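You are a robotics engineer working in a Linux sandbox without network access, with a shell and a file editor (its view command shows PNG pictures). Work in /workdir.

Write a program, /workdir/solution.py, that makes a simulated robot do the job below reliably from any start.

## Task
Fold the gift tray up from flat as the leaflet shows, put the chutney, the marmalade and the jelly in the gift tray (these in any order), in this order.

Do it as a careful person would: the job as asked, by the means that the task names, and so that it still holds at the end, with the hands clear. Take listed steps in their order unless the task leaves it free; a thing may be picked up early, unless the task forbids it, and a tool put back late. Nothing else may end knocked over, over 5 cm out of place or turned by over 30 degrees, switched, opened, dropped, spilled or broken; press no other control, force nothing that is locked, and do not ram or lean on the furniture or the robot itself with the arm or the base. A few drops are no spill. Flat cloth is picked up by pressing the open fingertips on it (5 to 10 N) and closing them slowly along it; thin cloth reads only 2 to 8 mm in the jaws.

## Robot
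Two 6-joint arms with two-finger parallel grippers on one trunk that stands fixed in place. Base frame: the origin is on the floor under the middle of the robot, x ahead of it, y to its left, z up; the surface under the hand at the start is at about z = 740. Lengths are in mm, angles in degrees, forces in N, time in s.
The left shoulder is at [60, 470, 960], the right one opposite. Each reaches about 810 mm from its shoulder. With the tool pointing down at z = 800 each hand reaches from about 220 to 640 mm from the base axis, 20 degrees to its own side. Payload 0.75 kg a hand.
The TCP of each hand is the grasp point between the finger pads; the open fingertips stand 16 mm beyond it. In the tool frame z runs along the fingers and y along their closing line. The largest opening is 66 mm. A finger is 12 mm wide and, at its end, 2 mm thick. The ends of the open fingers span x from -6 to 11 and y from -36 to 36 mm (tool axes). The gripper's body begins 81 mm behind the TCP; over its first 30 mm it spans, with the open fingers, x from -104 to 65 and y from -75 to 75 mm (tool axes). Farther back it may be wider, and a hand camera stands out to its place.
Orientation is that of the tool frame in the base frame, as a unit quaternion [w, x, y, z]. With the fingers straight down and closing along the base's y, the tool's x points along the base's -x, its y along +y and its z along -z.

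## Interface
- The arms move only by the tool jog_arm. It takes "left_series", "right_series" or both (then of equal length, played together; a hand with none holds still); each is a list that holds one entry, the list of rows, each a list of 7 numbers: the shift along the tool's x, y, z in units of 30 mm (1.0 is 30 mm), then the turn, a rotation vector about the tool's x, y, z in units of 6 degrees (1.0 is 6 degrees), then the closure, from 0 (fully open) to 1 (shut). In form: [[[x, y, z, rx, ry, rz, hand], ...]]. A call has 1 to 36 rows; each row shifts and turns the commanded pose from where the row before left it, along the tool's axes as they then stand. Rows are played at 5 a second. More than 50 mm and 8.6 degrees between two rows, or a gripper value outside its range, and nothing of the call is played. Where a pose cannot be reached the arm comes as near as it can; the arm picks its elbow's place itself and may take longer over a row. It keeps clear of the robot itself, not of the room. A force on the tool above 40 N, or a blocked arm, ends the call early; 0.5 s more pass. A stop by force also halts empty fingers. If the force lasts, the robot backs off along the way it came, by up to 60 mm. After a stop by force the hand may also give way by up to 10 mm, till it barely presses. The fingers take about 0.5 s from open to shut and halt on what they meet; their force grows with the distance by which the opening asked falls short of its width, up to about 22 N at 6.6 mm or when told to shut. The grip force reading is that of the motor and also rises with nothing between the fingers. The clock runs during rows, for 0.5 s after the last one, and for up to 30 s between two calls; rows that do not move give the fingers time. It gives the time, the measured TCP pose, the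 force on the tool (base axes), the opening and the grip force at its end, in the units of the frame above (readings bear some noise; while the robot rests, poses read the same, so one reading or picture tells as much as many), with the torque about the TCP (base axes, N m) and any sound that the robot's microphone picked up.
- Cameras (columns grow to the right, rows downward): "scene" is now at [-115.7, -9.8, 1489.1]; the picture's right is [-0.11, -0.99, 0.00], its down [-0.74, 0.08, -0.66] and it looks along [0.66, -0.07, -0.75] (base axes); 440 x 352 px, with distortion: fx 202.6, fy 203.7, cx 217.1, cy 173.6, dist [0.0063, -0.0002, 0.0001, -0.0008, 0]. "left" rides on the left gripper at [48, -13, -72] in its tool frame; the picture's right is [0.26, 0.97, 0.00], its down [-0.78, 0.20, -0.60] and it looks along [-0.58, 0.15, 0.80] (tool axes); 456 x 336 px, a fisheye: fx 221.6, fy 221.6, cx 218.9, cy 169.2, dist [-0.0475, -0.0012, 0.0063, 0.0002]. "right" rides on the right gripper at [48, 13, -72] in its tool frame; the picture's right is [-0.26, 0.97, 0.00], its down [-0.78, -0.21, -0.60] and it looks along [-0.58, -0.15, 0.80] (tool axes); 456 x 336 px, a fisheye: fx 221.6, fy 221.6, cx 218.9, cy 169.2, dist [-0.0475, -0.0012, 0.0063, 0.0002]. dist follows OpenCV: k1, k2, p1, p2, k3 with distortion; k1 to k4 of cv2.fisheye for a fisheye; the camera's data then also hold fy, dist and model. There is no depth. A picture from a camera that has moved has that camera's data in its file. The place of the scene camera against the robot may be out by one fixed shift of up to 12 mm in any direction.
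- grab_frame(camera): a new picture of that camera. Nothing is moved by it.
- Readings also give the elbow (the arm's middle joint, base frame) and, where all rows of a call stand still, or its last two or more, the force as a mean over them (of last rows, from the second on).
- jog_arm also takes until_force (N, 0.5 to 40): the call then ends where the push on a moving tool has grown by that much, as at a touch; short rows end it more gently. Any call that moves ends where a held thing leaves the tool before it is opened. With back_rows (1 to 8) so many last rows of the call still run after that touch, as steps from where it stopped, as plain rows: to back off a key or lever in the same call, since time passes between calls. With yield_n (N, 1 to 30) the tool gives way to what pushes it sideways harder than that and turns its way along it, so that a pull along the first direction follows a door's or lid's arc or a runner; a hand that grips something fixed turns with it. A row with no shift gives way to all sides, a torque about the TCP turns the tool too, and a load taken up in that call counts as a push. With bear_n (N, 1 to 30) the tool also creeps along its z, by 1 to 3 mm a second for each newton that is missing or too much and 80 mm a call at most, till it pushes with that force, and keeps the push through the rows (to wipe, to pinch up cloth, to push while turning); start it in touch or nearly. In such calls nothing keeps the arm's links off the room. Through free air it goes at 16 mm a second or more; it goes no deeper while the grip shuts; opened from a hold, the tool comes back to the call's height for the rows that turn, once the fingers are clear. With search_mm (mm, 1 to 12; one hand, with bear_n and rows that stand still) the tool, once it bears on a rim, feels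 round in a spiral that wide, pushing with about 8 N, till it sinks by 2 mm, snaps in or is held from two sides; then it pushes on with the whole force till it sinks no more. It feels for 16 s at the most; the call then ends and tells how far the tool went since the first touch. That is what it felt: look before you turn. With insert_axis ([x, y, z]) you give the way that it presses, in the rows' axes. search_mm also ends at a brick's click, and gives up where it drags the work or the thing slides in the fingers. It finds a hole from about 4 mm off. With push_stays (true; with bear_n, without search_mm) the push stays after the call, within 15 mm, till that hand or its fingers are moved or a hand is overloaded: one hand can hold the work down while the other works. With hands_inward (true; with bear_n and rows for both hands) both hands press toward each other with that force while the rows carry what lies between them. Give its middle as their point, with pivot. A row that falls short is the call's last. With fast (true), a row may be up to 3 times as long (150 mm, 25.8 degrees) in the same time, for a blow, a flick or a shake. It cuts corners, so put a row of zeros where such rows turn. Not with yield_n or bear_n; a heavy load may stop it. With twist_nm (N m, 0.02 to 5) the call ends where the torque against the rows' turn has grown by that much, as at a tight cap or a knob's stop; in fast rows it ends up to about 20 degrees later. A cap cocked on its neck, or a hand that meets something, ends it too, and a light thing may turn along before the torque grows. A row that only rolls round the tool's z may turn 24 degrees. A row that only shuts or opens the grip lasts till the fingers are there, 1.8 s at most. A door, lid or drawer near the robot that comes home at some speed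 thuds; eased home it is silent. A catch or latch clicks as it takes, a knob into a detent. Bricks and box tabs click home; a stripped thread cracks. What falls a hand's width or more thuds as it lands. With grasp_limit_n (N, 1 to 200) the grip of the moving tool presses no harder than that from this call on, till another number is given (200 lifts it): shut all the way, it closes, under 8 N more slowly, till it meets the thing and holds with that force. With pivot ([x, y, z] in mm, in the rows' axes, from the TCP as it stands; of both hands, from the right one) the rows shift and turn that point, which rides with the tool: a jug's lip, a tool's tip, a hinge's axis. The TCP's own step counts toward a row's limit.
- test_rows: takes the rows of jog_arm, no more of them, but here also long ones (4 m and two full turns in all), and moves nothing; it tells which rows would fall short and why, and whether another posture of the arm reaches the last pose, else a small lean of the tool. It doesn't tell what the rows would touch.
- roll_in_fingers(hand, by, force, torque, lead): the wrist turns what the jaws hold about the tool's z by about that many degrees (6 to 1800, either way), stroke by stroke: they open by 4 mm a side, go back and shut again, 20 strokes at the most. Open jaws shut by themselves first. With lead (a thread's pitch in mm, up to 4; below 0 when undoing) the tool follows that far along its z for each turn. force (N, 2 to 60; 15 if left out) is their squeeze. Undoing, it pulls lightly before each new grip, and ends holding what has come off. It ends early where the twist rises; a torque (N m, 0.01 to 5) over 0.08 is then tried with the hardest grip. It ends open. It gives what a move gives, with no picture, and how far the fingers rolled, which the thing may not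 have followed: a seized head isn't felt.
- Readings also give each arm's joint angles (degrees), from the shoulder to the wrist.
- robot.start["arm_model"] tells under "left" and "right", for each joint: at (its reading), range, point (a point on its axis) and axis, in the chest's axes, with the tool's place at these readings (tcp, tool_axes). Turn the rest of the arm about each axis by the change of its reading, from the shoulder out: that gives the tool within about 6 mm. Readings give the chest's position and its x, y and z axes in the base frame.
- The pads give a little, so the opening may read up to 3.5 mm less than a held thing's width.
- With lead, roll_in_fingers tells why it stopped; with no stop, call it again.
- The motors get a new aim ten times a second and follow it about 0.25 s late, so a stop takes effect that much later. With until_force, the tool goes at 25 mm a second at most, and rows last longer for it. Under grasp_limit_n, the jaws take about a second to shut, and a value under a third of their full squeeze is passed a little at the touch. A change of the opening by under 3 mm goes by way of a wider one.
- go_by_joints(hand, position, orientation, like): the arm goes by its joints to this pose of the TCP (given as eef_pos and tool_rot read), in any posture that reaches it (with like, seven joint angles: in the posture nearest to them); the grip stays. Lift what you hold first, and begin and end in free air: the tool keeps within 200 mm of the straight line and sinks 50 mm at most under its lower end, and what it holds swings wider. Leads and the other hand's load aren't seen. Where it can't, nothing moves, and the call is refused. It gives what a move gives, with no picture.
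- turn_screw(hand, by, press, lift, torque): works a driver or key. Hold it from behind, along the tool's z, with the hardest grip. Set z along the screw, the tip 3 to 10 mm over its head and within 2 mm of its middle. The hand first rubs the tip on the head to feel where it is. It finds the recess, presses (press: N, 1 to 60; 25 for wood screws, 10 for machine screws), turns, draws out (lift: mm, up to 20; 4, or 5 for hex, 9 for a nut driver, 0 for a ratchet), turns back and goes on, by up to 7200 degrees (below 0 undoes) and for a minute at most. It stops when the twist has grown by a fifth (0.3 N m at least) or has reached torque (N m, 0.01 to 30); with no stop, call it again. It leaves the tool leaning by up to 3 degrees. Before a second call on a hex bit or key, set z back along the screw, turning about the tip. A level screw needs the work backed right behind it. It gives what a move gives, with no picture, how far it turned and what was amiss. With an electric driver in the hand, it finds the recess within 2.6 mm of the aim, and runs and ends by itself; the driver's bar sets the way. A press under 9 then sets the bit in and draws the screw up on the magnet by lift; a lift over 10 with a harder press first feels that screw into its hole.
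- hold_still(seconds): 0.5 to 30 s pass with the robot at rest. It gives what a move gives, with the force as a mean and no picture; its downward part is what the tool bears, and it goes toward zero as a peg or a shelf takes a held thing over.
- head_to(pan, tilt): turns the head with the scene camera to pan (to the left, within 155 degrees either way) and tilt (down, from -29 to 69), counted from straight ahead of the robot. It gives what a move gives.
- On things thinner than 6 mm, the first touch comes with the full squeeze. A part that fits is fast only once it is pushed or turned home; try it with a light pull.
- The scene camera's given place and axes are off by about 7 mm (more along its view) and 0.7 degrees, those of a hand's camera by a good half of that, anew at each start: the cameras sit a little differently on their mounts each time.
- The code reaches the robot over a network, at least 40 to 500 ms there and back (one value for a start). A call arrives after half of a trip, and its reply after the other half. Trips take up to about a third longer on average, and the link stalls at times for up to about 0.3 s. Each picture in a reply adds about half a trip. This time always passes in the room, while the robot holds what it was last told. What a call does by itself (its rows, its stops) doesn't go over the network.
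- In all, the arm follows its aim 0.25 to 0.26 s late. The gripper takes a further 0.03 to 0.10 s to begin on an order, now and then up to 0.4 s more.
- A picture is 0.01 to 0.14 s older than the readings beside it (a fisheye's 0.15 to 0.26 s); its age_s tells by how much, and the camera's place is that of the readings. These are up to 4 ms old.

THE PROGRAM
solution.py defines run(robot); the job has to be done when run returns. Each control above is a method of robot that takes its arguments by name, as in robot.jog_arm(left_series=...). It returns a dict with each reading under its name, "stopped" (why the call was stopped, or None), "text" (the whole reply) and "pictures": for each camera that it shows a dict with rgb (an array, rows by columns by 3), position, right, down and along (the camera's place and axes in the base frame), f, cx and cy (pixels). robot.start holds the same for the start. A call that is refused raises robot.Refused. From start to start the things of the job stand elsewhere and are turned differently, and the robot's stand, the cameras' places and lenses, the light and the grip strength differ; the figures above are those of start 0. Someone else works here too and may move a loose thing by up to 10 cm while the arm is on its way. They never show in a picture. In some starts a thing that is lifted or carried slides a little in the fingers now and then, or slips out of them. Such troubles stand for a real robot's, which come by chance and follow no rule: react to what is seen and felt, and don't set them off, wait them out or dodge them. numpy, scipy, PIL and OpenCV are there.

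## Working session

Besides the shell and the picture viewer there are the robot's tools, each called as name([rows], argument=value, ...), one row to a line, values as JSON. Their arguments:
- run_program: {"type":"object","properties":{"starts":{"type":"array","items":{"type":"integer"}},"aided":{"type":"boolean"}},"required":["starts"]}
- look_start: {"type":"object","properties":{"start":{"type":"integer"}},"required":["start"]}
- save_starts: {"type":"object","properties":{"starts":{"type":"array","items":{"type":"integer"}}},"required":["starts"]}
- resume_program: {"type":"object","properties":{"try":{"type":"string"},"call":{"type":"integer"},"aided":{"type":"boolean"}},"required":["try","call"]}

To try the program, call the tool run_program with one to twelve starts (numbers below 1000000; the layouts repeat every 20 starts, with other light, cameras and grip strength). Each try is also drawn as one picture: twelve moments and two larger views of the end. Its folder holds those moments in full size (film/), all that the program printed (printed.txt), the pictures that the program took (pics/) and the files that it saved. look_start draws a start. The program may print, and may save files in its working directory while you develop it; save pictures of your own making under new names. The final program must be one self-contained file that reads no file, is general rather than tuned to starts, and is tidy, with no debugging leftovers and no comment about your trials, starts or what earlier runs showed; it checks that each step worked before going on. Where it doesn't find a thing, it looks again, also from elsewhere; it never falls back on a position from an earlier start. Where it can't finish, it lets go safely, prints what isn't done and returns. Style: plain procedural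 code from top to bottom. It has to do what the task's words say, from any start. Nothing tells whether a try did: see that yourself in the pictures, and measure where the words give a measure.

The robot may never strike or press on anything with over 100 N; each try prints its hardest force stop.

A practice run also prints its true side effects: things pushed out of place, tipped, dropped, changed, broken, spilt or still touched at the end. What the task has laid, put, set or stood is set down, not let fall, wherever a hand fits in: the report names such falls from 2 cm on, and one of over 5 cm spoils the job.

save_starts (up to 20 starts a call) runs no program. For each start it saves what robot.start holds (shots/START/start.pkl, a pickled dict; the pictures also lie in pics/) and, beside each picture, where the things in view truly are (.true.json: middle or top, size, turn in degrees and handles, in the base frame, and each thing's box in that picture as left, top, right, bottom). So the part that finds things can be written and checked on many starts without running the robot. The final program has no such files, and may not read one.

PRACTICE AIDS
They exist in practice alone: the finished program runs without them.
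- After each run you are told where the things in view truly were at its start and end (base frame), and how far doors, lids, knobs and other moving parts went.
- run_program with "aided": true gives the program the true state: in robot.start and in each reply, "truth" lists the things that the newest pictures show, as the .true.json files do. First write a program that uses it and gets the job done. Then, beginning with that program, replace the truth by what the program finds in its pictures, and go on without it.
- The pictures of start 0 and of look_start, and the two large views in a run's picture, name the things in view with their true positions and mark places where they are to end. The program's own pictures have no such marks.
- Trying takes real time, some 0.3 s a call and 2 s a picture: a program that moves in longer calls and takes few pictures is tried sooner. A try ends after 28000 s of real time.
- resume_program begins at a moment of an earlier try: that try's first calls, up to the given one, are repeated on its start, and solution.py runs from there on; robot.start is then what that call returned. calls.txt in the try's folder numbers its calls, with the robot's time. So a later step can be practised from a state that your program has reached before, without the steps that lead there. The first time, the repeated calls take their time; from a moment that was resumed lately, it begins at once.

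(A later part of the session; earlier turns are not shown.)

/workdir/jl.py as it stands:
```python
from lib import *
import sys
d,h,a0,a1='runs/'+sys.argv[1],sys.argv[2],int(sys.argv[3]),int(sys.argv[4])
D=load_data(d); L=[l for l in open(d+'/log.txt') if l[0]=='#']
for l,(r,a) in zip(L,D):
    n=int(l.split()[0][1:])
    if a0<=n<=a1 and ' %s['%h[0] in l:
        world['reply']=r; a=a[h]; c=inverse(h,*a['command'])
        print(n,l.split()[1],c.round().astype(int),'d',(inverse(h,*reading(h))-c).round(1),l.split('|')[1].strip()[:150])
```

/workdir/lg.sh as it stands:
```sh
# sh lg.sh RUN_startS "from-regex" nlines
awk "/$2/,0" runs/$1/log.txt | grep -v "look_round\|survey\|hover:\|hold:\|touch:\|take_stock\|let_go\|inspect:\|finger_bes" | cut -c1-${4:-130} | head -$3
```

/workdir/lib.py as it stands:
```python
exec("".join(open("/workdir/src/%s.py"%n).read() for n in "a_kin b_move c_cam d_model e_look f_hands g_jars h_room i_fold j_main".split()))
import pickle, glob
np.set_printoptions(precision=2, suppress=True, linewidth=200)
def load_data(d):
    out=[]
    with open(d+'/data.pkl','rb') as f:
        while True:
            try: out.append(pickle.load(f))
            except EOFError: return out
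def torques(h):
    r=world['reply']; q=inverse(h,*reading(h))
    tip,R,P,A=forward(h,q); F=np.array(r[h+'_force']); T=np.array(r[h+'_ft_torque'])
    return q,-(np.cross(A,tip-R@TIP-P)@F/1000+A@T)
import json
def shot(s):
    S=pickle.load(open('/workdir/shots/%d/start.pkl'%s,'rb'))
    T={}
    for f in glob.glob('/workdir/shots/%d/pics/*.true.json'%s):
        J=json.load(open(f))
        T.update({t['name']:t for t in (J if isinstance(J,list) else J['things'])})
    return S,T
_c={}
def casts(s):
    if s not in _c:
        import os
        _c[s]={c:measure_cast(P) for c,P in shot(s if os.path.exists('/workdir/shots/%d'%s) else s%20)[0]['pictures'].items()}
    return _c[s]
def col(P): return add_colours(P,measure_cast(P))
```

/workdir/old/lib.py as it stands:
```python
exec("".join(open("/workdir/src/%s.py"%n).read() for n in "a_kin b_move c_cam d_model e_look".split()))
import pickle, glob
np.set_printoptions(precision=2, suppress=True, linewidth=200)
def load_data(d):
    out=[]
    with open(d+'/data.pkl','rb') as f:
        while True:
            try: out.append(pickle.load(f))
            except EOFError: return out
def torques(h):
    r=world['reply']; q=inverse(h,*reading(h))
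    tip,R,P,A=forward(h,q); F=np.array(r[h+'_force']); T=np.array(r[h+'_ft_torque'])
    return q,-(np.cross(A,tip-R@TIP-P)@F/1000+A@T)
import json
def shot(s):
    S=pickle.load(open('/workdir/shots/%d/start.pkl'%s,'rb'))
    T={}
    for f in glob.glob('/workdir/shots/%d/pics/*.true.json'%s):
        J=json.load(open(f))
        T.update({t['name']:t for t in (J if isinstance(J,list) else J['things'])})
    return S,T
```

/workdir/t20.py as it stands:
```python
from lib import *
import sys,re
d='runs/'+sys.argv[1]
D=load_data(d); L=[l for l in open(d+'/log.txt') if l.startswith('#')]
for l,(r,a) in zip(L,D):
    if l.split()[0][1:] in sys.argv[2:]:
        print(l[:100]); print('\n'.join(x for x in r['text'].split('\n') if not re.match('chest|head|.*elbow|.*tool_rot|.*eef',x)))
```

```bash
cd /workdir; sh lg.sh 043_start146 "== loosen the left" 12 140; sh lg.sh 043_start146 "== roll the right" 22 230; echo; sh lg.sh 043_start154 "== roll the left" 24 140; head -7 runs/043_start156/log.txt | cut -c1-150
```

```text
== loosen the left end call 187 t=502
  look 46 l 173 0.98 err[ 1 -6 -1] dz1.3 tw [-1.7  2.9] 
#192 loosen_end:5 l[-61 78 9] e[-1 0 2] w2 | N=89 @[395 5 6] 
#193 loosen_end:11 l[-61 98 46] e[-2 0 2] w2 | N=86 nl=85 Lo=7 @[409 27 6] 
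#194 loosen_end:12 l[-63 72 66] e[0 -2 1] w30 | @[405 9 10] 
  look 47 l 161 0.91 err[-2 -4 -1] dz2.0 tw [-1.8  2.8] Lo=7(6)
PRINT loosen the left end: not done yet
  look 49 l 116 0.98 err[-3 -4  0] dz3.7 tw [-1.7  2.8] 
  touch l 1.0
  look 50 r 68 0.96 err[-3  0 -1] dz5.2 tw [1.3 2.5] 
  touch r 2.2
#215 slide_tray:16 l[-8 56 3] e[-5 1 0] w0 r[-22 -63 4] e[0 -4 1] w0 | @[397 7 8] 
== roll the right end in call 270 t=732
  look 67 l 102 0.97 err[-6 -6  0] dz4.4 tw [-1.9  2.7] 
  touch l 1.5
  look 68 r 230 0.97 err[ 4  2 -1] dz3.7 tw [1.6 2.6] 
#280 roll_end:17 r[1 -240 12] e[1 -1 -2] w20 | 
  touch r 2.9
#283 roll_end:28 r[2 -147 82] e[2 -38 70] w66 | nr=89 Ro=80 Rr=22 Ri=14 
#284 roll_end:28 r[-2 -106 10] e[-2 2 -2] w28 | F=88 fr=93 Ro=90 Rr=99 Ri=54 
#285 roll_end:31 r[-4 -115 20] e[-4 2 -6] w13 | fr=90 Rr=70 Ri=108 !! ['stopped in row 7 (right hand): the held thing left the tool; the commanded pose is now the measured one']
#286 roll_end:31 l[-20 -2 2] e[-12 -4 -1] w0 | Rr=80 Ri=100 @[396 11 7] 
#287 roll_end:31 r[-2 -112 29] e[-2 5 3] w11 | 
#288 roll_end:32 r[-1 -112 30] e[-1 5 4] w9 | 
#289 roll_end:33 r[-1 -112 16] e[-1 5 4] w9 | Rr=86 Ri=95 !! ['heard: click, click']
#290 roll_end:35 r[3 -109 13] e[3 1 1] w28 | 
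#291 roll_end:38 r[2 -112 62] e[2 3 2] w28 | 
PRINT roll the right end in: a pose is out of reach
PRINT roll the right end in: a pose is out of reach
PRINT roll the right end in: a pose is out of reach
PRINT roll the right end in: a pose is out of reach
PRINT roll the right end in: a pose is out of reach
PRINT roll the right end in: a pose is out of reach
PRINT Stopped: could not roll the right end in. Not done: folding the tray, putting the chutney in, putting the marmalade in, putting the jelly in.

== roll the left end in call 224 t=601
  look 54 r 87 0.98 err[4 1 0] dz-3.3 tw [-2.7 -0.4] 
  touch r 0.9
  look 55 l 137 0.95 err[0 1 0] dz0.5 tw [-0.7  0.2] 
#234 roll_end:17 l[-2 241 12] e[-2 2 -2] w20 | 
  touch l 1.0
#237 roll_end:28 l[-2 148 82] e[-2 39 70] w66 | Lo=86 Lr=16 Li=11 
#238 roll_end:28 l[-6 109 8] e[-6 1 -4] w28 | nl=90 fl=89 Lo=89 Lr=98 Li=57 
#239 roll_end:31 l[-7 119 20] e[-7 1 -6] w13 | Lr=77 Li=102 !! ['stopped in row 7 (left hand): the held thing left the tool; the commanded p
#240 roll_end:31 r[7 -14 3] e[4 -2 0] w0 | 
#241 roll_end:31 l[-3 118 27] e[-3 0 1] w10 | Lr=79 Li=100 
#242 roll_end:32 l[-2 118 27] e[-2 0 1] w9 | 
#243 roll_end:33 l[-3 118 9] e[-3 0 -3] w9 | Lr=84 Li=97 !! ['heard: click, click']
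#244 roll_end:35 l[0 110 12] e[0 0 0] w28 | 
#245 roll_end:38 l[-3 116 59] e[-3 1 -1] w28 | 
  look 56 l 162 0.87 err[  0 -37   0] dz0.7 tw [-0.7 -0.2] Lo=48(89) Lr=46(84) Li=57(95)
PRINT roll the left end in: not done yet
  look 58 l 70 0.61 err[ -1 -25   1] dz0.5 tw [-0.7  0.3] Lo=48(89) Lr=45(84) Li=57(95)
  touch l 0.4
  look 59 r 68 0.92 err[0 0 1] dz-1.1 tw [-2.9 -0.6] Lo=48(89) Lr=45(84) Li=57(95)
  touch r 1.7
#266 slide_tray:16 l[-7 61 3] e[-3 2 0] w0 r[0 -43 3] e[5 -5 0] w0 | @[394 13 2] 
#267 slide_tray:16 l[-7 61 3] e[-5 0 0] w0 r[-4 -42 3] e[7 -6 0] w0 | 
#268 slide_tray:25 l[-7 61 3] e[0 0 0] w0 r[-6 -43 3] e[-2 -1 0] w0 | 
#1 take_stock:5 | @[479 -100 0] chu[476 433 771 0] mar[663 -235 771 0] jel[519 -344 771 0] 
#2 take_stock:5 | 
== loosen the far wall call 2 t=2
#3 look_round:1 | 
  survey 1 err[ 5 -8  0] edge 336 [  1 -20] [-5 -3] [-3  0] 
PRINT loosen the far wall: there is no free place for the jelly
#5 take_stock:5 l[-188 539 221] e[-1 0 0] w66 | 
```

```bash
cd /workdir && grep "^#29[2-9]\|^#30[0-2]" runs/043_start146/log.txt | cut -c1-260; python3 jl.py 043_start146 left 270 296 | cut -c1-100;  python3 jl.py 043_start146 right 290 296 | cut -c1-100; python3 t20.py 043_start146 292 | tail -3;  python3 sv.py 2 1.4 043:154:56,58
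```

```text
#292 inspect:2 l[-37 355 200] e[6 -75 -20] w57 r[1 -191 84] e[1 -1 -1] w66 | !! ['left hand out of reach, approached as far as the arm can: row 23 (row 23: joint 4 at its end (1 is at the shou']
#293 take_stock:5 l[-37 355 200] e[0 0 0] w57 | 
#294 let_go:5 l[-37 355 200] e[0 0 0] w66 | 
#295 take_stock:5 r[2 -191 83] e[1 1 0] w66 | 
#296 let_go:5 r[1 -191 83] e[1 0 0] w66 | 
#297 let_go:7 l[-37 355 201] e[0 0 0] w66 | 
#298 let_go:7 r[2 -190 107] e[2 2 2] w66 | 
#299 look_round:1 l[-38 381 208] e[5 -50 -12] w66 r[-16 -216 118] e[138 207 -102] w66 | !! ['left hand out of reach, approached as far as the arm can: row 4 (row 4: joint 4 at its end (1 is at the should']
#300 take_stock:5 l[-38 381 208] e[0 0 0] w66 | 
#301 let_go:5 l[-38 381 208] e[0 0 0] w66 | 
#302 take_stock:5 r[-16 -216 118] e[1 0 0] w66 | 
271 look_round:1 [-11 -21 127   2  70 -10] d [ 0.2  0.5  0.6 -0.  -0.   0.3] 
273 hover:3 [-47  38  81 -26  42 -27] d [ 0.1  0.4  0.6  0.  -0.3 -0.2] 
275 hold:4 [-48  45  82 -29  34 -23] d [ 0.3  0.7  0.6  0.2  0.6 -0.6] 
276 touch:2 [-48  47  82 -30  33 -22] d [ 0.3 -0.3 -0.1 -0.3  0.   0.3] 
277 touch:9 [-48  48  84 -29  35 -22] d [ 0.2 -1.4 -1.  -0.9 -1.2  0.4] @[394 7 8]
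286 roll_end:31 [-48  47  83 -30  34 -22] d [-1.   0.1  0.2 -0.4 -0.6 -1.1] Rr=80 Ri=100 @[396 11 7]
292 inspect:2 [-11 -21 127   3  70  -9] d [-9.5  8.5 -2.4 -7.3 -6.4 -6.7] !! ['left hand out of reac
293 take_stock:5 [-21 -13 125  -5  64 -16] d [ 0.   0.  -0.  -0.   0.1  0.2] 
294 let_go:5 [-21 -13 124  -5  64 -16] d [ 0.   0.5  0.7 -0.   0.2  0.2] 
290 roll_end:35 [48 46 75 -4 57 40] d [-0.3  0.6  0.6 -0.   0.4 -0.2] 
291 roll_end:38 [47 38 75 -3 63 38] d [ 0.4  2.5 -0.  -0.3  0.8  0.4] 
292 inspect:2 [ 40  30  90  -4  59 -57] d [ 0.3  0.4 -0.  -0.2  0.2  0.1] !! ['left hand out of reac
295 take_stock:5 [ 40  30  90  -4  59 -57] d [-0.1  0.1  0.   0.  -0.3 -0.1] 
296 let_go:5 [ 40  29  89  -4  59 -57] d [-0.   1.2  0.5 -0.  -0.  -0. ] 
right_joint angles: [40.5, 30.4, 0.0, 89.6, -3.8, 59.1, -57.4]
left joints allow a turn about the tool's z of: [10.0, -340.0]
right joints allow a turn about the tool's z of: [230.0, -110.0]
```

View /workdir/v/a.png

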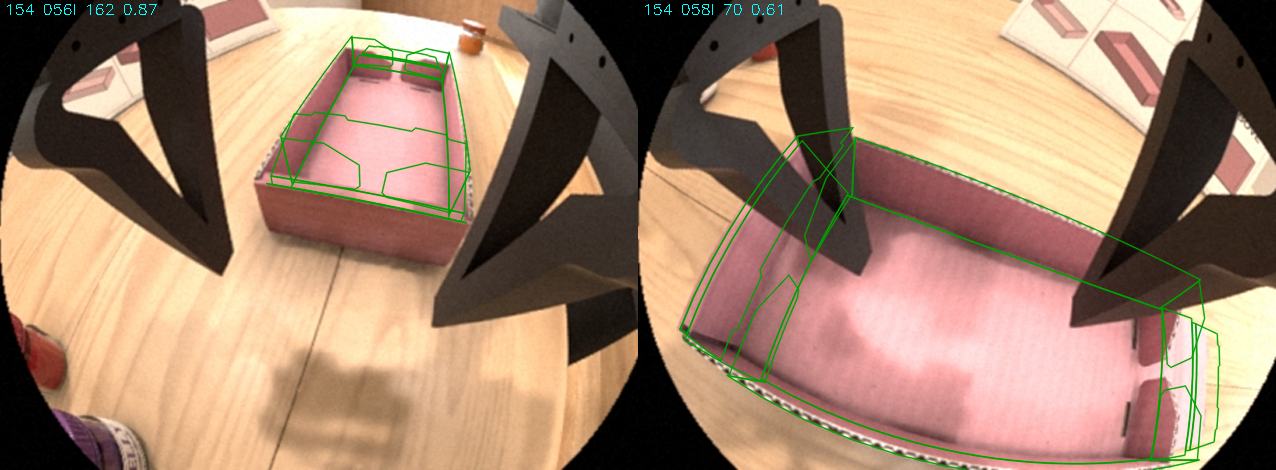

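```bash
cd /workdir && wc -l src/*.py && cat mk.sh && cat src/a_kin.py src/b_move.py
```

```text
  105 src/a_kin.py
  169 src/b_move.py
   43 src/c_cam.py
  204 src/d_model.py
  238 src/e_look.py
   64 src/f_hands.py
  148 src/g_jars.py
   94 src/h_room.py
  155 src/i_fold.py
   83 src/j_main.py
  115 src/x_dev.py
   10 src/y1.py
 1428 total
# sh mk.sh [STOP-prefix] [RESUME tuple]
cat src/a_kin.py src/b_move.py src/c_cam.py src/d_model.py src/e_look.py src/f_hands.py src/g_jars.py src/h_room.py src/i_fold.py src/j_main.py > final.py
cat final.py src/x_dev.py > solution.py
echo "STOP = '$1'" >> solution.py
echo "RESUME = ${2:-None}" >> solution.py
[ -n "$3" ] && cat src/$3.py >> solution.py
python3 -m py_compile solution.py
import re
from contextlib import suppress

import cv2
import numpy as np
from scipy.spatial.transform import Rotation

TABLE = 740.0
SIGNS = (-1, 1)
HANDS = ("left", "right")
SIDE = {"left": 1, "right": -1}
OTHER = {"left": "right", "right": "left"}
TIP = np.array([4.3, 0.0, 16.0])
UP = np.array([0.0, 0.0, 1.0])
DOWN = np.diag([-1.0, 1.0, -1.0])
UPPER_ARM = np.array([59.55, 0.0, 300.0])
FOREARM = 300.0
WRIST_TO_TIP = TIP + [0, 0, 199.75]
GRIPPER_BODY = np.array([(x, y, -81) for x in (-104, 65) for y in (-75, 75)]) - TIP


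def vec(*values):
    return np.array(values, float)


def unit(v):
    return np.asarray(v, float) / max(np.linalg.norm(v), 1e-9)


def apart(a, b):
    """Distance as seen from above."""
    return np.linalg.norm((a - b)[:2])


def rot(axis, degrees):
    """Rotation about the x, y or z axis."""
    c, s = np.cos(np.radians(degrees)), np.sin(np.radians(degrees))
    if axis == "x":
        return np.array([[1, 0, 0], [0, c, -s], [0, s, c]])
    if axis == "y":
        return np.array([[c, 0, s], [0, 1, 0], [-s, 0, c]])
    return np.array([[c, -s, 0], [s, c, 0], [0, 0, 1]])


def from_rotvec(v):
    return cv2.Rodrigues(np.asarray(v, float))[0]


def to_rotvec(R):
    return Rotation.from_matrix(R).as_rotvec()


def shoulder(hand):
    return vec(60, 470 * SIDE[hand], 960)


def forward(hand, q):
    """Fingertip place, tool axes, joint points and joint axes at these joint angles."""
    R0 = rot("z", q[0])
    R2 = R0 @ rot("y", q[1] + q[2] - 90)
    R3 = R2 @ rot("x", q[3])
    R = R3 @ rot("y", q[4]) @ rot("x", q[5]) @ rot("y", 90)
    base = shoulder(hand)
    elbow = base + R0 @ rot("y", q[1]) @ UPPER_ARM
    wrist = elbow + FOREARM * R2[:, 0]
    points = np.array([base, base, elbow, wrist, wrist, wrist])
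    axes = np.array([UP, R0[:, 1], R0[:, 1], R2[:, 0], R3[:, 1], R[:, 2]])
    return wrist + R @ WRIST_TO_TIP, R, points, axes


def inverse(hand, tip, R):
    """Joint angles (elbow up) that bring the fingertips to this pose."""
    w = tip - R @ WRIST_TO_TIP - shoulder(hand)
    upper = np.linalg.norm(UPPER_ARM)
    d = min(np.linalg.norm(w), upper + FOREARM - 0.5)
    kink = np.degrees(np.arctan2(UPPER_ARM[0], UPPER_ARM[2]))
    rise = np.degrees(np.arctan2(w[2], np.hypot(w[0], w[1])))
    a = np.degrees(np.arccos((upper ** 2 + d ** 2 - FOREARM ** 2) / (2 * upper * d)))
    b = np.degrees(np.arccos((FOREARM ** 2 + d ** 2 - upper ** 2) / (2 * FOREARM * d)))
    q0 = np.degrees(np.arctan2(w[1], w[0]))
    q1 = 90 - kink - rise - a
    q2 = 90 + b - rise - q1
    M = (rot("z", q0) @ rot("y", q1 + q2 - 90)).T @ R @ rot("y", -90)
    wrist = [np.arctan2(M[1, 0], -M[2, 0]), np.arccos(np.clip(M[0, 0], -1, 1)), np.arctan2(M[0, 1], M[0, 2])]
    return np.r_[q0, q1, q2, np.degrees(wrist)]


def spare_reach(hand, tip, R):
    return 572 - np.linalg.norm(tip - R @ WRIST_TO_TIP - shoulder(hand))


def within_reach(hand, tip, R):
    """The same tool axes, leaning to the hand's own side as far as it takes to get there and the table allows."""
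    for _ in range(30):
        leaning = rot("x", -SIDE[hand]) @ R
        if spare_reach(hand, tip, R) > 14 or (GRIPPER_BODY @ leaning[2]).min() < 8:
            break
        R = leaning
    return R


def joint_torques(hand, q, force):
    """Joint torques (N m) of a force at the fingertips."""
    tip, _, points, axes = forward(hand, q)
    return np.cross(axes, tip - points) @ force / 1000


STIFFNESS = vec(0.75, 4.6, 3.9, 1.36, 0.65, 0.18)
FRICTION = {"left": vec(0.31, 0.68, 0.56, 0.2, 0.2, 0.36), "right": vec(0.27, 0.84, 0.58, 0.2, 0.2, 0.34)}
SAG = vec(0, 0.15, 0.2, 0.7, 0.5, 0)

world = {}
arms = {}


class Trouble(Exception):
    """A step of the job did not work."""


def note(reply):
    world["reply"] = reply
    world["clicks"] += str(reply.get("heard")).count("click")
    return reply


def reading(hand):
    """Fingertip pose as the motors read it."""
    w, x, y, z = world["reply"][hand + "_tool_rot"]
    R = Rotation.from_quat([x, y, z, w]).as_matrix()
    return np.array(world["reply"][hand + "_eef_pos"], float) + R @ TIP, R


def sag(hand, q):
    _, R, points, axes = forward(hand, q)
    links = [(0.8, 0.3 * points[1] + 0.7 * points[2], 1), (0.75, (points[2] + points[3]) / 2, 2),
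             (0.85, points[3] + 90 * R[:, 2] - 12 * R[:, 0], 5)]
    return SAG * sum(mass * 0.00981 * np.cross(axes, at - points)[:, 2] * (np.arange(6) <= last)
                     for mass, at, last in links)


def take_stock(hand):
    """Make the hand's present pose its goal, and tell the robot so unless the other hand is too near for that."""
    q = inverse(hand, *reading(hand))
    arms[hand].update(goal=true_pose(hand), q=q, way=np.zeros(6), push=np.zeros(3))
    with suppress(world["robot"].Refused):
        command(hand, forward(hand, q + sag(hand, q))[:2])


def true_pose(hand):
    tip, R = reading(hand)
    return tip + arms[hand]["shift"], arms[hand]["twist"] @ R


def correct(hand, shift, twist):
    """Take in how far the hand truly lies from where it is read."""
    arm = arms[hand]
    tip, R = arm["goal"]
    arm.update(goal=(tip + shift - arm["shift"], twist @ arm["twist"].T @ R), shift=shift, twist=twist)


def aim_for(hand, tip, R, gap, push):
    """Joint aims and opening that bring the soft arm to a pose, against its friction and sag, pushing with a force."""
    arm = arms[hand]
    q = inverse(hand, tip - arm["shift"], arm["twist"].T @ R)
    flex = 0.3 * joint_torques(hand, q, push - arm["push"]) / STIFFNESS
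    arm["way"] = np.clip(arm["way"] + (q - arm["q"] + flex) / 0.05, -1, 1)
    arm.update(q=q, goal=(tip, R), gap=gap, push=push)
    return np.r_[q + sag(hand, q) + FRICTION[hand] * arm["way"] + arm["bias"] + joint_torques(hand, q, push) / STIFFNESS, gap]


def row_between(hand, pose, aim):
    (old_tip, old_R), (tip, R) = pose, forward(hand, aim)[:2]
    shift = old_R.T @ (tip - R @ TIP - old_tip + old_R @ TIP)
    return np.r_[shift / 30, np.degrees(to_rotvec(old_R.T @ R)) / 6, np.clip(1 - aim[6] / 66, 0, 1)]


def to(tip=None, R=None, gap=None, push=None, step=30.0, rows=1):
    """One leg of a path; what is left out stays as it is."""
    return {"tip": tip, "R": R, "gap": gap, "push": push, "step": step, "rows": rows}


def waypoints(hand, legs):
    tip, R = arms[hand]["goal"]
    gap, push = arms[hand]["gap"], arms[hand]["push"]
    points = []
    for leg in legs:
        tip1, R1, gap1, push1 = [old if leg[key] is None else leg[key]
                                 for key, old in (("tip", tip), ("R", R), ("gap", gap), ("push", push))]
        turn = to_rotvec(R.T @ R1)
        n = int(np.ceil(max(leg["rows"], np.linalg.norm(tip1 - tip) / leg["step"], np.degrees(np.linalg.norm(turn)) / 5.5)))
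        for t in np.arange(1, n + 1) / n:
            points.append((tip + t * (tip1 - tip), R @ from_rotvec(t * turn), gap + t * (gap1 - gap), push + t * (push1 - push)))
        tip, R, gap, push = tip1, R1, gap1, push1
    return points


def command(hand, pose):
    """Tell the robot the hand's commanded pose outright."""
    tip, R = pose
    x, y, z, w = Rotation.from_matrix(R).as_quat()
    note(world["robot"].go_by_joints(hand=hand, position=(tip - R @ TIP).tolist(), orientation=[w, x, y, z]))
    arms[hand]["command"] = pose


def move_both(paths):
    """Play a path for each hand named."""
    carrying = any(holds_jar(hand) for hand in paths)
    points = {hand: waypoints(hand, legs) for hand, legs in paths.items()}
    rows, poses = {hand: [] for hand in paths}, {hand: [] for hand in paths}
    for i in range(max(len(p) for p in points.values())):
        aims = {hand: aim_for(hand, *p[min(i, len(p) - 1)]) for hand, p in points.items()}
        steps = [row_between(hand, arms[hand]["command"], aim) for hand, aim in aims.items()]
        parts = 1 + int(max(max(np.linalg.norm(step[:3]) / 1.5, np.linalg.norm(step[3:6]) / 1.25) for step in steps))
        for hand, aim in aims.items():
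            before = np.r_[inverse(hand, *arms[hand]["command"]), aim[6]]
            for between in np.linspace(before, aim, parts + 1)[1:]:
                rows[hand].append(row_between(hand, arms[hand]["command"], between).tolist())
                arms[hand]["command"] = forward(hand, between)[:2]
                poses[hand].append(arms[hand]["command"])
    ends = {hand: arms[hand]["command"] for hand in HANDS}
    done = 0
    while done < max(len(r) for r in rows.values()):
        reply = note(world["robot"].jog_arm(**{hand + "_series": [r[done:done + 36]] for hand, r in rows.items()}))
        trouble = reply["stopped"] or ("a pose is out of reach" if "out of reach" in reply["text"] else None)
        if not trouble:
            done += 36
            continue
        for hand in HANDS:
            arms[hand]["command"] = reading(hand)
        # Card that slides out from between the fingers stops the rows too, but is no mishap.
        if carrying or "left the tool" not in trouble:
            raise Trouble(trouble)
        done += int(re.search(r"stopped in row (\d+)", reply["text"])[1])
        for hand in sorted(HANDS, key=lambda hand: hand in paths):
            command(hand, poses[hand][done - 1] if hand in paths else ends[hand])
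    for hand in HANDS:
        arms[hand]["command"] = ends[hand]


def move(hand, *legs):
    move_both({hand: legs})


def jaws(hand, gap):
    arms[hand]["gap"] = gap
    note(world["robot"].jog_arm(**{hand + "_series": [[[0, 0, 0, 0, 0, 0, 1 - gap / 66]]]}))


def width(hand):
    return world["reply"][hand + "_width"]


def holds_jar(hand):
    return arms[hand]["gap"] == 0 and 38 < width(hand) < 53


def settle(hand, within=1.0, tries=3):
    """Trim the command till the readings show the fingertips at their goal."""
    arm = arms[hand]
    for _ in range(tries):
        if np.linalg.norm(true_pose(hand)[0] - arm["goal"][0]) < within:
            return
        q = inverse(hand, *reading(hand))
        lag = inverse(hand, *arm["command"]) - q - sag(hand, q) - FRICTION[hand] * arm["way"]
        arm["bias"] = np.clip(arm["bias"] + 0.7 * (lag - arm["bias"]), -0.7, 0.7)
        arm["q"] = q
        move(hand, to(rows=2))


def rest_at(hand, tip):
    """Take the place where a contact has halted the fingertips as their goal."""
    arm = arms[hand]
    arm["goal"] = (tip, arm["goal"][1])
    arm["q"] = inverse(hand, tip - arm["shift"], arm["twist"].T @ arm["goal"][1])
```

```bash
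cd /workdir && cat src/c_cam.py src/d_model.py
```

```text
def camera_of(picture):
    axes = np.array([picture["right"], picture["down"], picture["along"]], float).T
    return np.array(picture["position"], float), Rotation.from_matrix(axes).as_matrix()


def to_pixels(picture, points):
    """Pixels of points given in the camera's axes."""
    k = picture["dist"]
    x, y, z = np.moveaxis(points, -1, 0)
    if picture["model"] == "fisheye":
        r = np.maximum(np.hypot(x, y), 1e-9)
        t = np.minimum(np.arctan2(r, z), 1.9)
        scale = t * (1 + k[0] * t ** 2 + k[1] * t ** 4 + k[2] * t ** 6 + k[3] * t ** 8) / r
        u, v = x * scale, y * scale
    else:
        x, y = x / np.maximum(z, 1), y / np.maximum(z, 1)
        r2 = np.minimum(x * x + y * y, 6)
        scale = 1 + k[0] * r2 + k[1] * r2 ** 2 + k[4] * r2 ** 3
        u = x * scale + 2 * k[2] * x * y + k[3] * (r2 + 2 * x * x)
        v = y * scale + 2 * k[3] * x * y + k[2] * (r2 + 2 * y * y)
    return np.stack([picture["f"] * u + picture["cx"], picture["fy"] * v + picture["cy"]], -1)


def project(picture, camera, points):
    return to_pixels(picture, (np.asarray(points, float) - camera[0]) @ camera[1])


def rays(picture, pixels):
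    """Unit rays of pixels, in the camera's axes."""
    K = np.array([[picture["f"], 0, picture["cx"]], [0, picture["fy"], picture["cy"]], [0, 0, 1]], float)
    undistort = cv2.fisheye.undistortPoints if picture["model"] == "fisheye" else cv2.undistortPoints
    flat = undistort(np.array(pixels, float).reshape(-1, 1, 2), K, np.array(picture["dist"], float)).reshape(-1, 2)
    d = np.c_[flat, np.ones(len(flat))]
    return d / np.linalg.norm(d, axis=1, keepdims=True)


def sample(image, pixels):
    pixels = np.asarray(pixels, np.float32)
    flat = pixels if pixels.ndim == 3 else pixels[None]
    values = cv2.remap(image, flat[..., 0], flat[..., 1], cv2.INTER_LINEAR)
    return values if pixels.ndim == 3 else values[0]


# The tray's axes: x across it, away from the robot; y along it, to the left; z up from the table.
HALF_WIDTH, HALF_LENGTH, EAR_CREASE = 59.0, 120.8, 117.3
WALL, RIM, INNER, CARD = 45.0, 6.8, 43.0, 3.0
WOOD = (0.2, -0.27)
END = ("outer", "rim", "inner")
CREASES = ([("wall", sx) for sx in SIGNS] + [("ear", sx, sy) for sx in SIGNS for sy in SIGNS]
           + [(name, sy) for sy in SIGNS for name in END])
SHAPES = {"floor": [(-59, -120.8), (59, -120.8), (59, 120.8), (-59, 120.8)],
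          "wall": [(0, -117.3), (45, -117.3), (45, 117.3), (0, 117.3)],
          "ear": [(0, 3), (48, 3), (51.5, 6.5), (51.5, 26), (29, 41.5), (0, 43.5)],
          "outer": [(0, -60.5), (45, -60.5), (45, 60.5), (0, 60.5)],
          "rim": [(0, -56.7), (6.8, -56.7), (6.8, 56.7), (0, 56.7)],
          "inner": [(0, -56.7), (43, -53.5), (43, -42.5), (45.7, -40.5), (45.7, -21.5), (43, -19.5),
                    (43, 19.5), (45.7, 21.5), (45.7, 40.5), (43, 42.5), (43, 53.5), (0, 56.7)]}
# The angles that a crease is looked for at; an end's three creases go together.
STATES = {"wall": [[a] for a in (0, 8, 16, 26, 38, 50, 62, 74, 85)],
          "outer": [[a, 0, 0] for a in (0, 10, 20, 35)] + [[50, rim, inner] for rim in (8, 30, 54) for inner in (5, 30, 55)] + [[90, 90, 90]]}


def panels(angles):
    """Origin, outward axis and axis along the crease of the floor and of each crease's panel."""
    found = {("floor",): (vec(0, 0, CARD / 2), vec(1, 0, 0), vec(0, 1, 0))}
    a = dict(zip(CREASES, np.radians(angles)))
    for sx in SIGNS:
        c, s = np.cos(a["wall", sx]), np.sin(a["wall", sx])
        origin, rise, inward = vec(sx * HALF_WIDTH, 0, CARD / 2), vec(sx * c, 0, s), vec(-sx * s, 0, c)
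        found["wall", sx] = origin, rise, vec(0, 1, 0)
        for sy in SIGNS:
            out = vec(0, sy, 0) * np.cos(a["ear", sx, sy]) + inward * np.sin(a["ear", sx, sy])
            found["ear", sx, sy] = origin + vec(0, sy * EAR_CREASE, 0), out, rise
    for sy in SIGNS:
        origin, turned = vec(0, sy * HALF_LENGTH, CARD / 2), 0.0
        for name, length in (("outer", WALL), ("rim", RIM), ("inner", INNER)):
            turned += a[name, sy]
            out = vec(0, sy * np.cos(turned), np.sin(turned))
            found[name, sy] = origin, out, vec(1, 0, 0)
            origin = origin + length * out
    return np.array([found[key] for key in [("floor",)] + CREASES])


def edge_marks(spacing, start):
    """Points along the panels' edges: panel number, place on the panel, outward normal, whether the edge is a crease."""
    marks = []
    for number, key in enumerate([("floor",)] + CREASES):
        shape = np.array(SHAPES[key[0]], float)
        for a, b in zip(shape, np.roll(shape, -1, 0)):
            n, d = max(1, int(np.linalg.norm(b - a) / spacing)), unit(b - a)
            crease = {"floor": True, "wall": d[1] < 0.5, "ear": d[1] < -0.99, "inner": d[1] < -0.99}.get(key[0], d[0] == 0)
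            marks += [(number, *(a + (b - a) * (i + start) / n), d[1], -d[0], crease) for i in range(n)]
    return np.array(marks)


MARKS, RINGS = edge_marks(4.5, 0.5), edge_marks(16, 0)


def mark_points(marks, angles):
    frames = panels(angles)[marks[:, 0].astype(int)]
    return frames[:, 0] + marks[:, 1:2] * frames[:, 1] + marks[:, 2:3] * frames[:, 2], frames


def silhouette(picture, camera, angles):
    mask = np.zeros(picture["rgb"].shape[:2], np.uint8)
    pixels = np.round(project(picture, camera, mark_points(RINGS, angles)[0]) * 8).astype(np.int32)
    for number in range(len(CREASES) + 1):
        cv2.fillPoly(mask, [pixels[RINGS[:, 0] == number]], 1, shift=3)
    return mask


def ramp(values, low, high):
    return np.clip((values - low) / (high - low), 0, 1)


def colour_layers(picture):
    """The picture's channels, its brightness, and where it shows the middle of the table, neither dark nor burnt out."""
    r, g, b = cv2.split(cv2.GaussianBlur(picture["rgb"].astype(np.float32), (0, 0), 0.8) + 3)
    light, (place, axes) = r / np.percentile(r, 88), camera_of(picture)
    sights = (rays(picture, np.indices(r.shape)[::-1].transpose(1, 2, 0)) @ axes.T).reshape(*r.shape, 3)
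    ground = place + sights * (TABLE - place[2]) / np.minimum(sights[..., 2:], -0.01)
    return r, g, b, light, (light > 0.6) & (g < 250) & (np.abs(ground[..., 0] - 480) < 200) & (np.abs(ground[..., 1]) < 400)


def measure_cast(picture):
    """How much redder and bluer than it is a camera shows the table's wood."""
    r, g, b, _, plain = colour_layers(picture)
    red, blue = np.log(r / g) - WOOD[0], np.log(b / g) - WOOD[1]
    bluer = np.percentile(np.r_[blue[plain], 0], 20)
    return np.median(np.r_[red[plain & (np.abs(blue - bluer) < 0.05) & (r < 252)], 0]), bluer


def add_colours(picture, cast):
    """Per pixel: brightness, redness and blueness against the wood, and how much it looks like card."""
    r, g, b, light, plain = colour_layers(picture)
    red, blue = np.log(r / g) - cast[0], np.log(b / g) - cast[1]
    wood = plain & (blue < -0.17)
    wood_red, wood_blue = (np.median(red[wood]), np.median(blue[wood])) if wood.sum() > 2000 else WOOD
    full = np.clip(np.median(np.r_[blue[plain & (blue > wood_blue + 0.1)] - wood_blue, 0.25]), 0.15, 0.25)
    pink = np.minimum(ramp(blue - wood_blue, 0, full), np.maximum(ramp(b, 222, 250), ramp(g, 256, 250)))
    pink *= 0.5 + 0.5 * np.maximum(ramp(red, 0.1, 0.15), ramp(r, 240, 252))
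    glare = (pink > 0.25) & (g > 200) & (red < 0.5 * np.median(np.r_[red[(pink > 0.7) & (light > 0.6)], 0]) - 0.03)
    if picture["model"] == "fisheye":
        light[cv2.morphologyEx(np.uint8(glare), cv2.MORPH_OPEN, np.ones((3, 3))) > 0] = 0.35
    picture.update(light=light, shade=np.log(g + 17), red=(red - wood_red) / (4 * full), blue=(blue - wood_blue) / (4 * full), pink=pink.astype(np.float32),
                   card=np.float32((2 * ramp(pink, 0.35, 0.75) - 1) * (cv2.erode(light, np.ones((3, 3))) > 0.4)))
    return picture


def agreement(picture, camera, angles):
    """Pixels of card that the model covers, less the other pixels that it covers."""
    return float(picture["card"][silhouette(picture, camera, angles) > 0].sum())


def search_place(picture, camera, angles, steps):
    """Slide and spin the camera over the model till they agree best."""
    best = agreement(picture, camera, angles)
    for step in steps:
        for _ in range(6):
            pivot = vec(*np.clip(camera[0][:2], -60, 60), 0)
            tries = [(camera[0] + step * vec(x, y, 0), camera[1]) for x in (-1, 0, 1) for y in (-1, 0, 1) if x or y]
            tries += [(pivot + R @ (camera[0] - pivot), R @ camera[1]) for R in (rot("z", s * step / 2.5) for s in SIGNS)]
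            scores = [agreement(picture, other, angles) for other in tries]
            if max(scores) <= best:
                break
            best, camera = max(scores), tries[np.argmax(scores)]
    return camera


def search_creases(picture, camera, angles, creases):
    """Change a crease's state where another one, with its own best camera place, agrees clearly better."""
    for key in [key for key in creases if key[0] in STATES]:
        first = CREASES.index(key)
        tries = [np.r_[angles[:first], state, angles[first + len(state):]] for state in STATES[key[0]]]
        best = max(((search_place(picture, camera, other, (8, 4, 2)), other) for other in tries), key=lambda pair: agreement(picture, *pair))
        if agreement(picture, *best) > 1.003 * agreement(picture, camera, angles):
            camera, angles = best
    return camera, angles


def measure_ear(picture, camera, angles, key):
    """An ear stands before other card, so its angle is told by the shading at its edges."""
    number = CREASES.index(key)
    marks = MARKS[(MARKS[:, 0] == number + 1) & (MARKS[:, 5] == 0) & (MARKS[:, 2] > 8)]
    edges = np.minimum(cv2.morphologyEx(picture["shade"], cv2.MORPH_GRADIENT, np.ones((5, 5))), 0.4)
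    lit = np.float32(cv2.erode(cv2.dilate(picture["light"], np.ones((5, 5))), np.ones((11, 11))) > 0.33)

    def contrast(a):
        pixels = project(picture, camera, mark_points(marks, np.r_[angles[:number], a, angles[number + 1:]])[0])
        return sample(edges * lit, pixels).sum() / (sample(lit, pixels).sum() + 3) * (1.2 if a > 70 else 1)

    return max((-36, -20, 0, 20, 45, 80, 85, 90), key=contrast)


def outline_matches(picture, camera, angles, reach):
    """Where the card's outline is seen near where the model puts it."""
    points, frames = mark_points(MARKS, angles)
    pixels = project(picture, camera, points)
    along = project(picture, camera, points + 0.5 * (MARKS[:, 3:4] * frames[:, 2] - MARKS[:, 4:5] * frames[:, 1])) - pixels
    normals = along[:, ::-1] * [1, -1] / np.maximum(np.linalg.norm(along, axis=1, keepdims=True), 1e-6)
    outward = project(picture, camera, points + 0.5 * (MARKS[:, 3:4] * frames[:, 1] + MARKS[:, 4:5] * frames[:, 2])) - pixels
    normals *= np.where(np.sum(normals * outward, 1) < 0, -1, 1)[:, None]
    across = np.cross(frames[:, 1], frames[:, 2])
    lifted = project(picture, camera, points + CARD / 2 * across) - pixels
    # A cut edge isn't pink, so there the outline is that of the face turned to the camera.
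    face = np.sign(np.where(MARKS[:, 5], np.sum(lifted * normals, 1), np.sum(across * (camera[0] - points), 1)))
    pixels = pixels + face[:, None] * lifted
    mask = silhouette(picture, camera, angles).astype(np.float32)
    free = np.all([sample(mask, pixels + beyond) < 0.2 for beyond in (2.5 * normals, 5 * normals, 2.5 * normals + 8 * outward)], 0)
    steps = np.arange(-reach - 4, reach + 5)
    lines = pixels[:, None] + steps[None, :, None] * normals[:, None]
    lit = cv2.erode(sample(picture["light"], lines), np.ones((1, 9), np.uint8)) > 0.4
    drop = cv2.filter2D(sample(picture["pink"], lines), -1, vec(0.2, 0.4, 0.4, 0, -0.4, -0.4, -0.2)[None])
    score = np.where(lit & (np.abs(steps) <= reach), drop * (1 - 0.3 * np.abs(steps) / reach), 0)
    best = np.clip(np.argmax(score, 1), 1, len(steps) - 2)
    before, peak, after = [drop[np.arange(len(best)), best + i] for i in (-1, 0, 1)]
    offset = steps[best] + np.clip(0.5 * (after - before) / np.maximum(2 * peak - before - after, 1e-3), -1, 1)
    seen = free & (score.max(1) > 0.25)
    return {"marks": MARKS[seen], "face": face[seen], "normals": normals[seen], "visible": np.sum(seen | free & lit[:, reach + 4]),
            "pixels": (pixels + offset[:, None] * normals)[seen]}


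def outline_errors(picture, camera, angles, found):
    points, frames = mark_points(found["marks"], angles)
    points = points + CARD / 2 * found["face"][:, None] * np.cross(frames[:, 1], frames[:, 2])
    return np.sum((project(picture, camera, points) - found["pixels"]) * found["normals"], 1)


def fit_outline(picture, camera, angles, doubt, reaches):
    """Camera pose (tray axes) and crease angles that lay the model on the picture; doubt: how far each may be off."""
    def unpack(x):
        x = x * doubt
        return (camera[0] + x[:3], from_rotvec(np.radians(x[3:6])) @ camera[1]), angles + x[6:]

    x = np.zeros(len(doubt))
    for reach in reaches:
        found = outline_matches(picture, *unpack(x), reach)
        for _ in range(3):
            error = outline_errors(picture, *unpack(x), found)
            J = np.array([(outline_errors(picture, *unpack(x + 0.01 * e), found) - error) / 0.01 if d else 0 * error
                          for e, d in zip(np.eye(len(x)), doubt)]).T
            weight = 1 / (1 + (error / (0.3 * reach)) ** 2) / (0.3 * reach) ** 2
            x = x - np.linalg.solve(J.T @ (J * weight[:, None]) + np.eye(len(x)), J.T @ (weight * error) + x)
    good = np.sum(np.abs(outline_errors(picture, *unpack(x), found)) < 1.5)
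    return {"camera": unpack(x)[0], "angles": unpack(x)[1], "good": good, "share": good / max(found["visible"], 1)}
```

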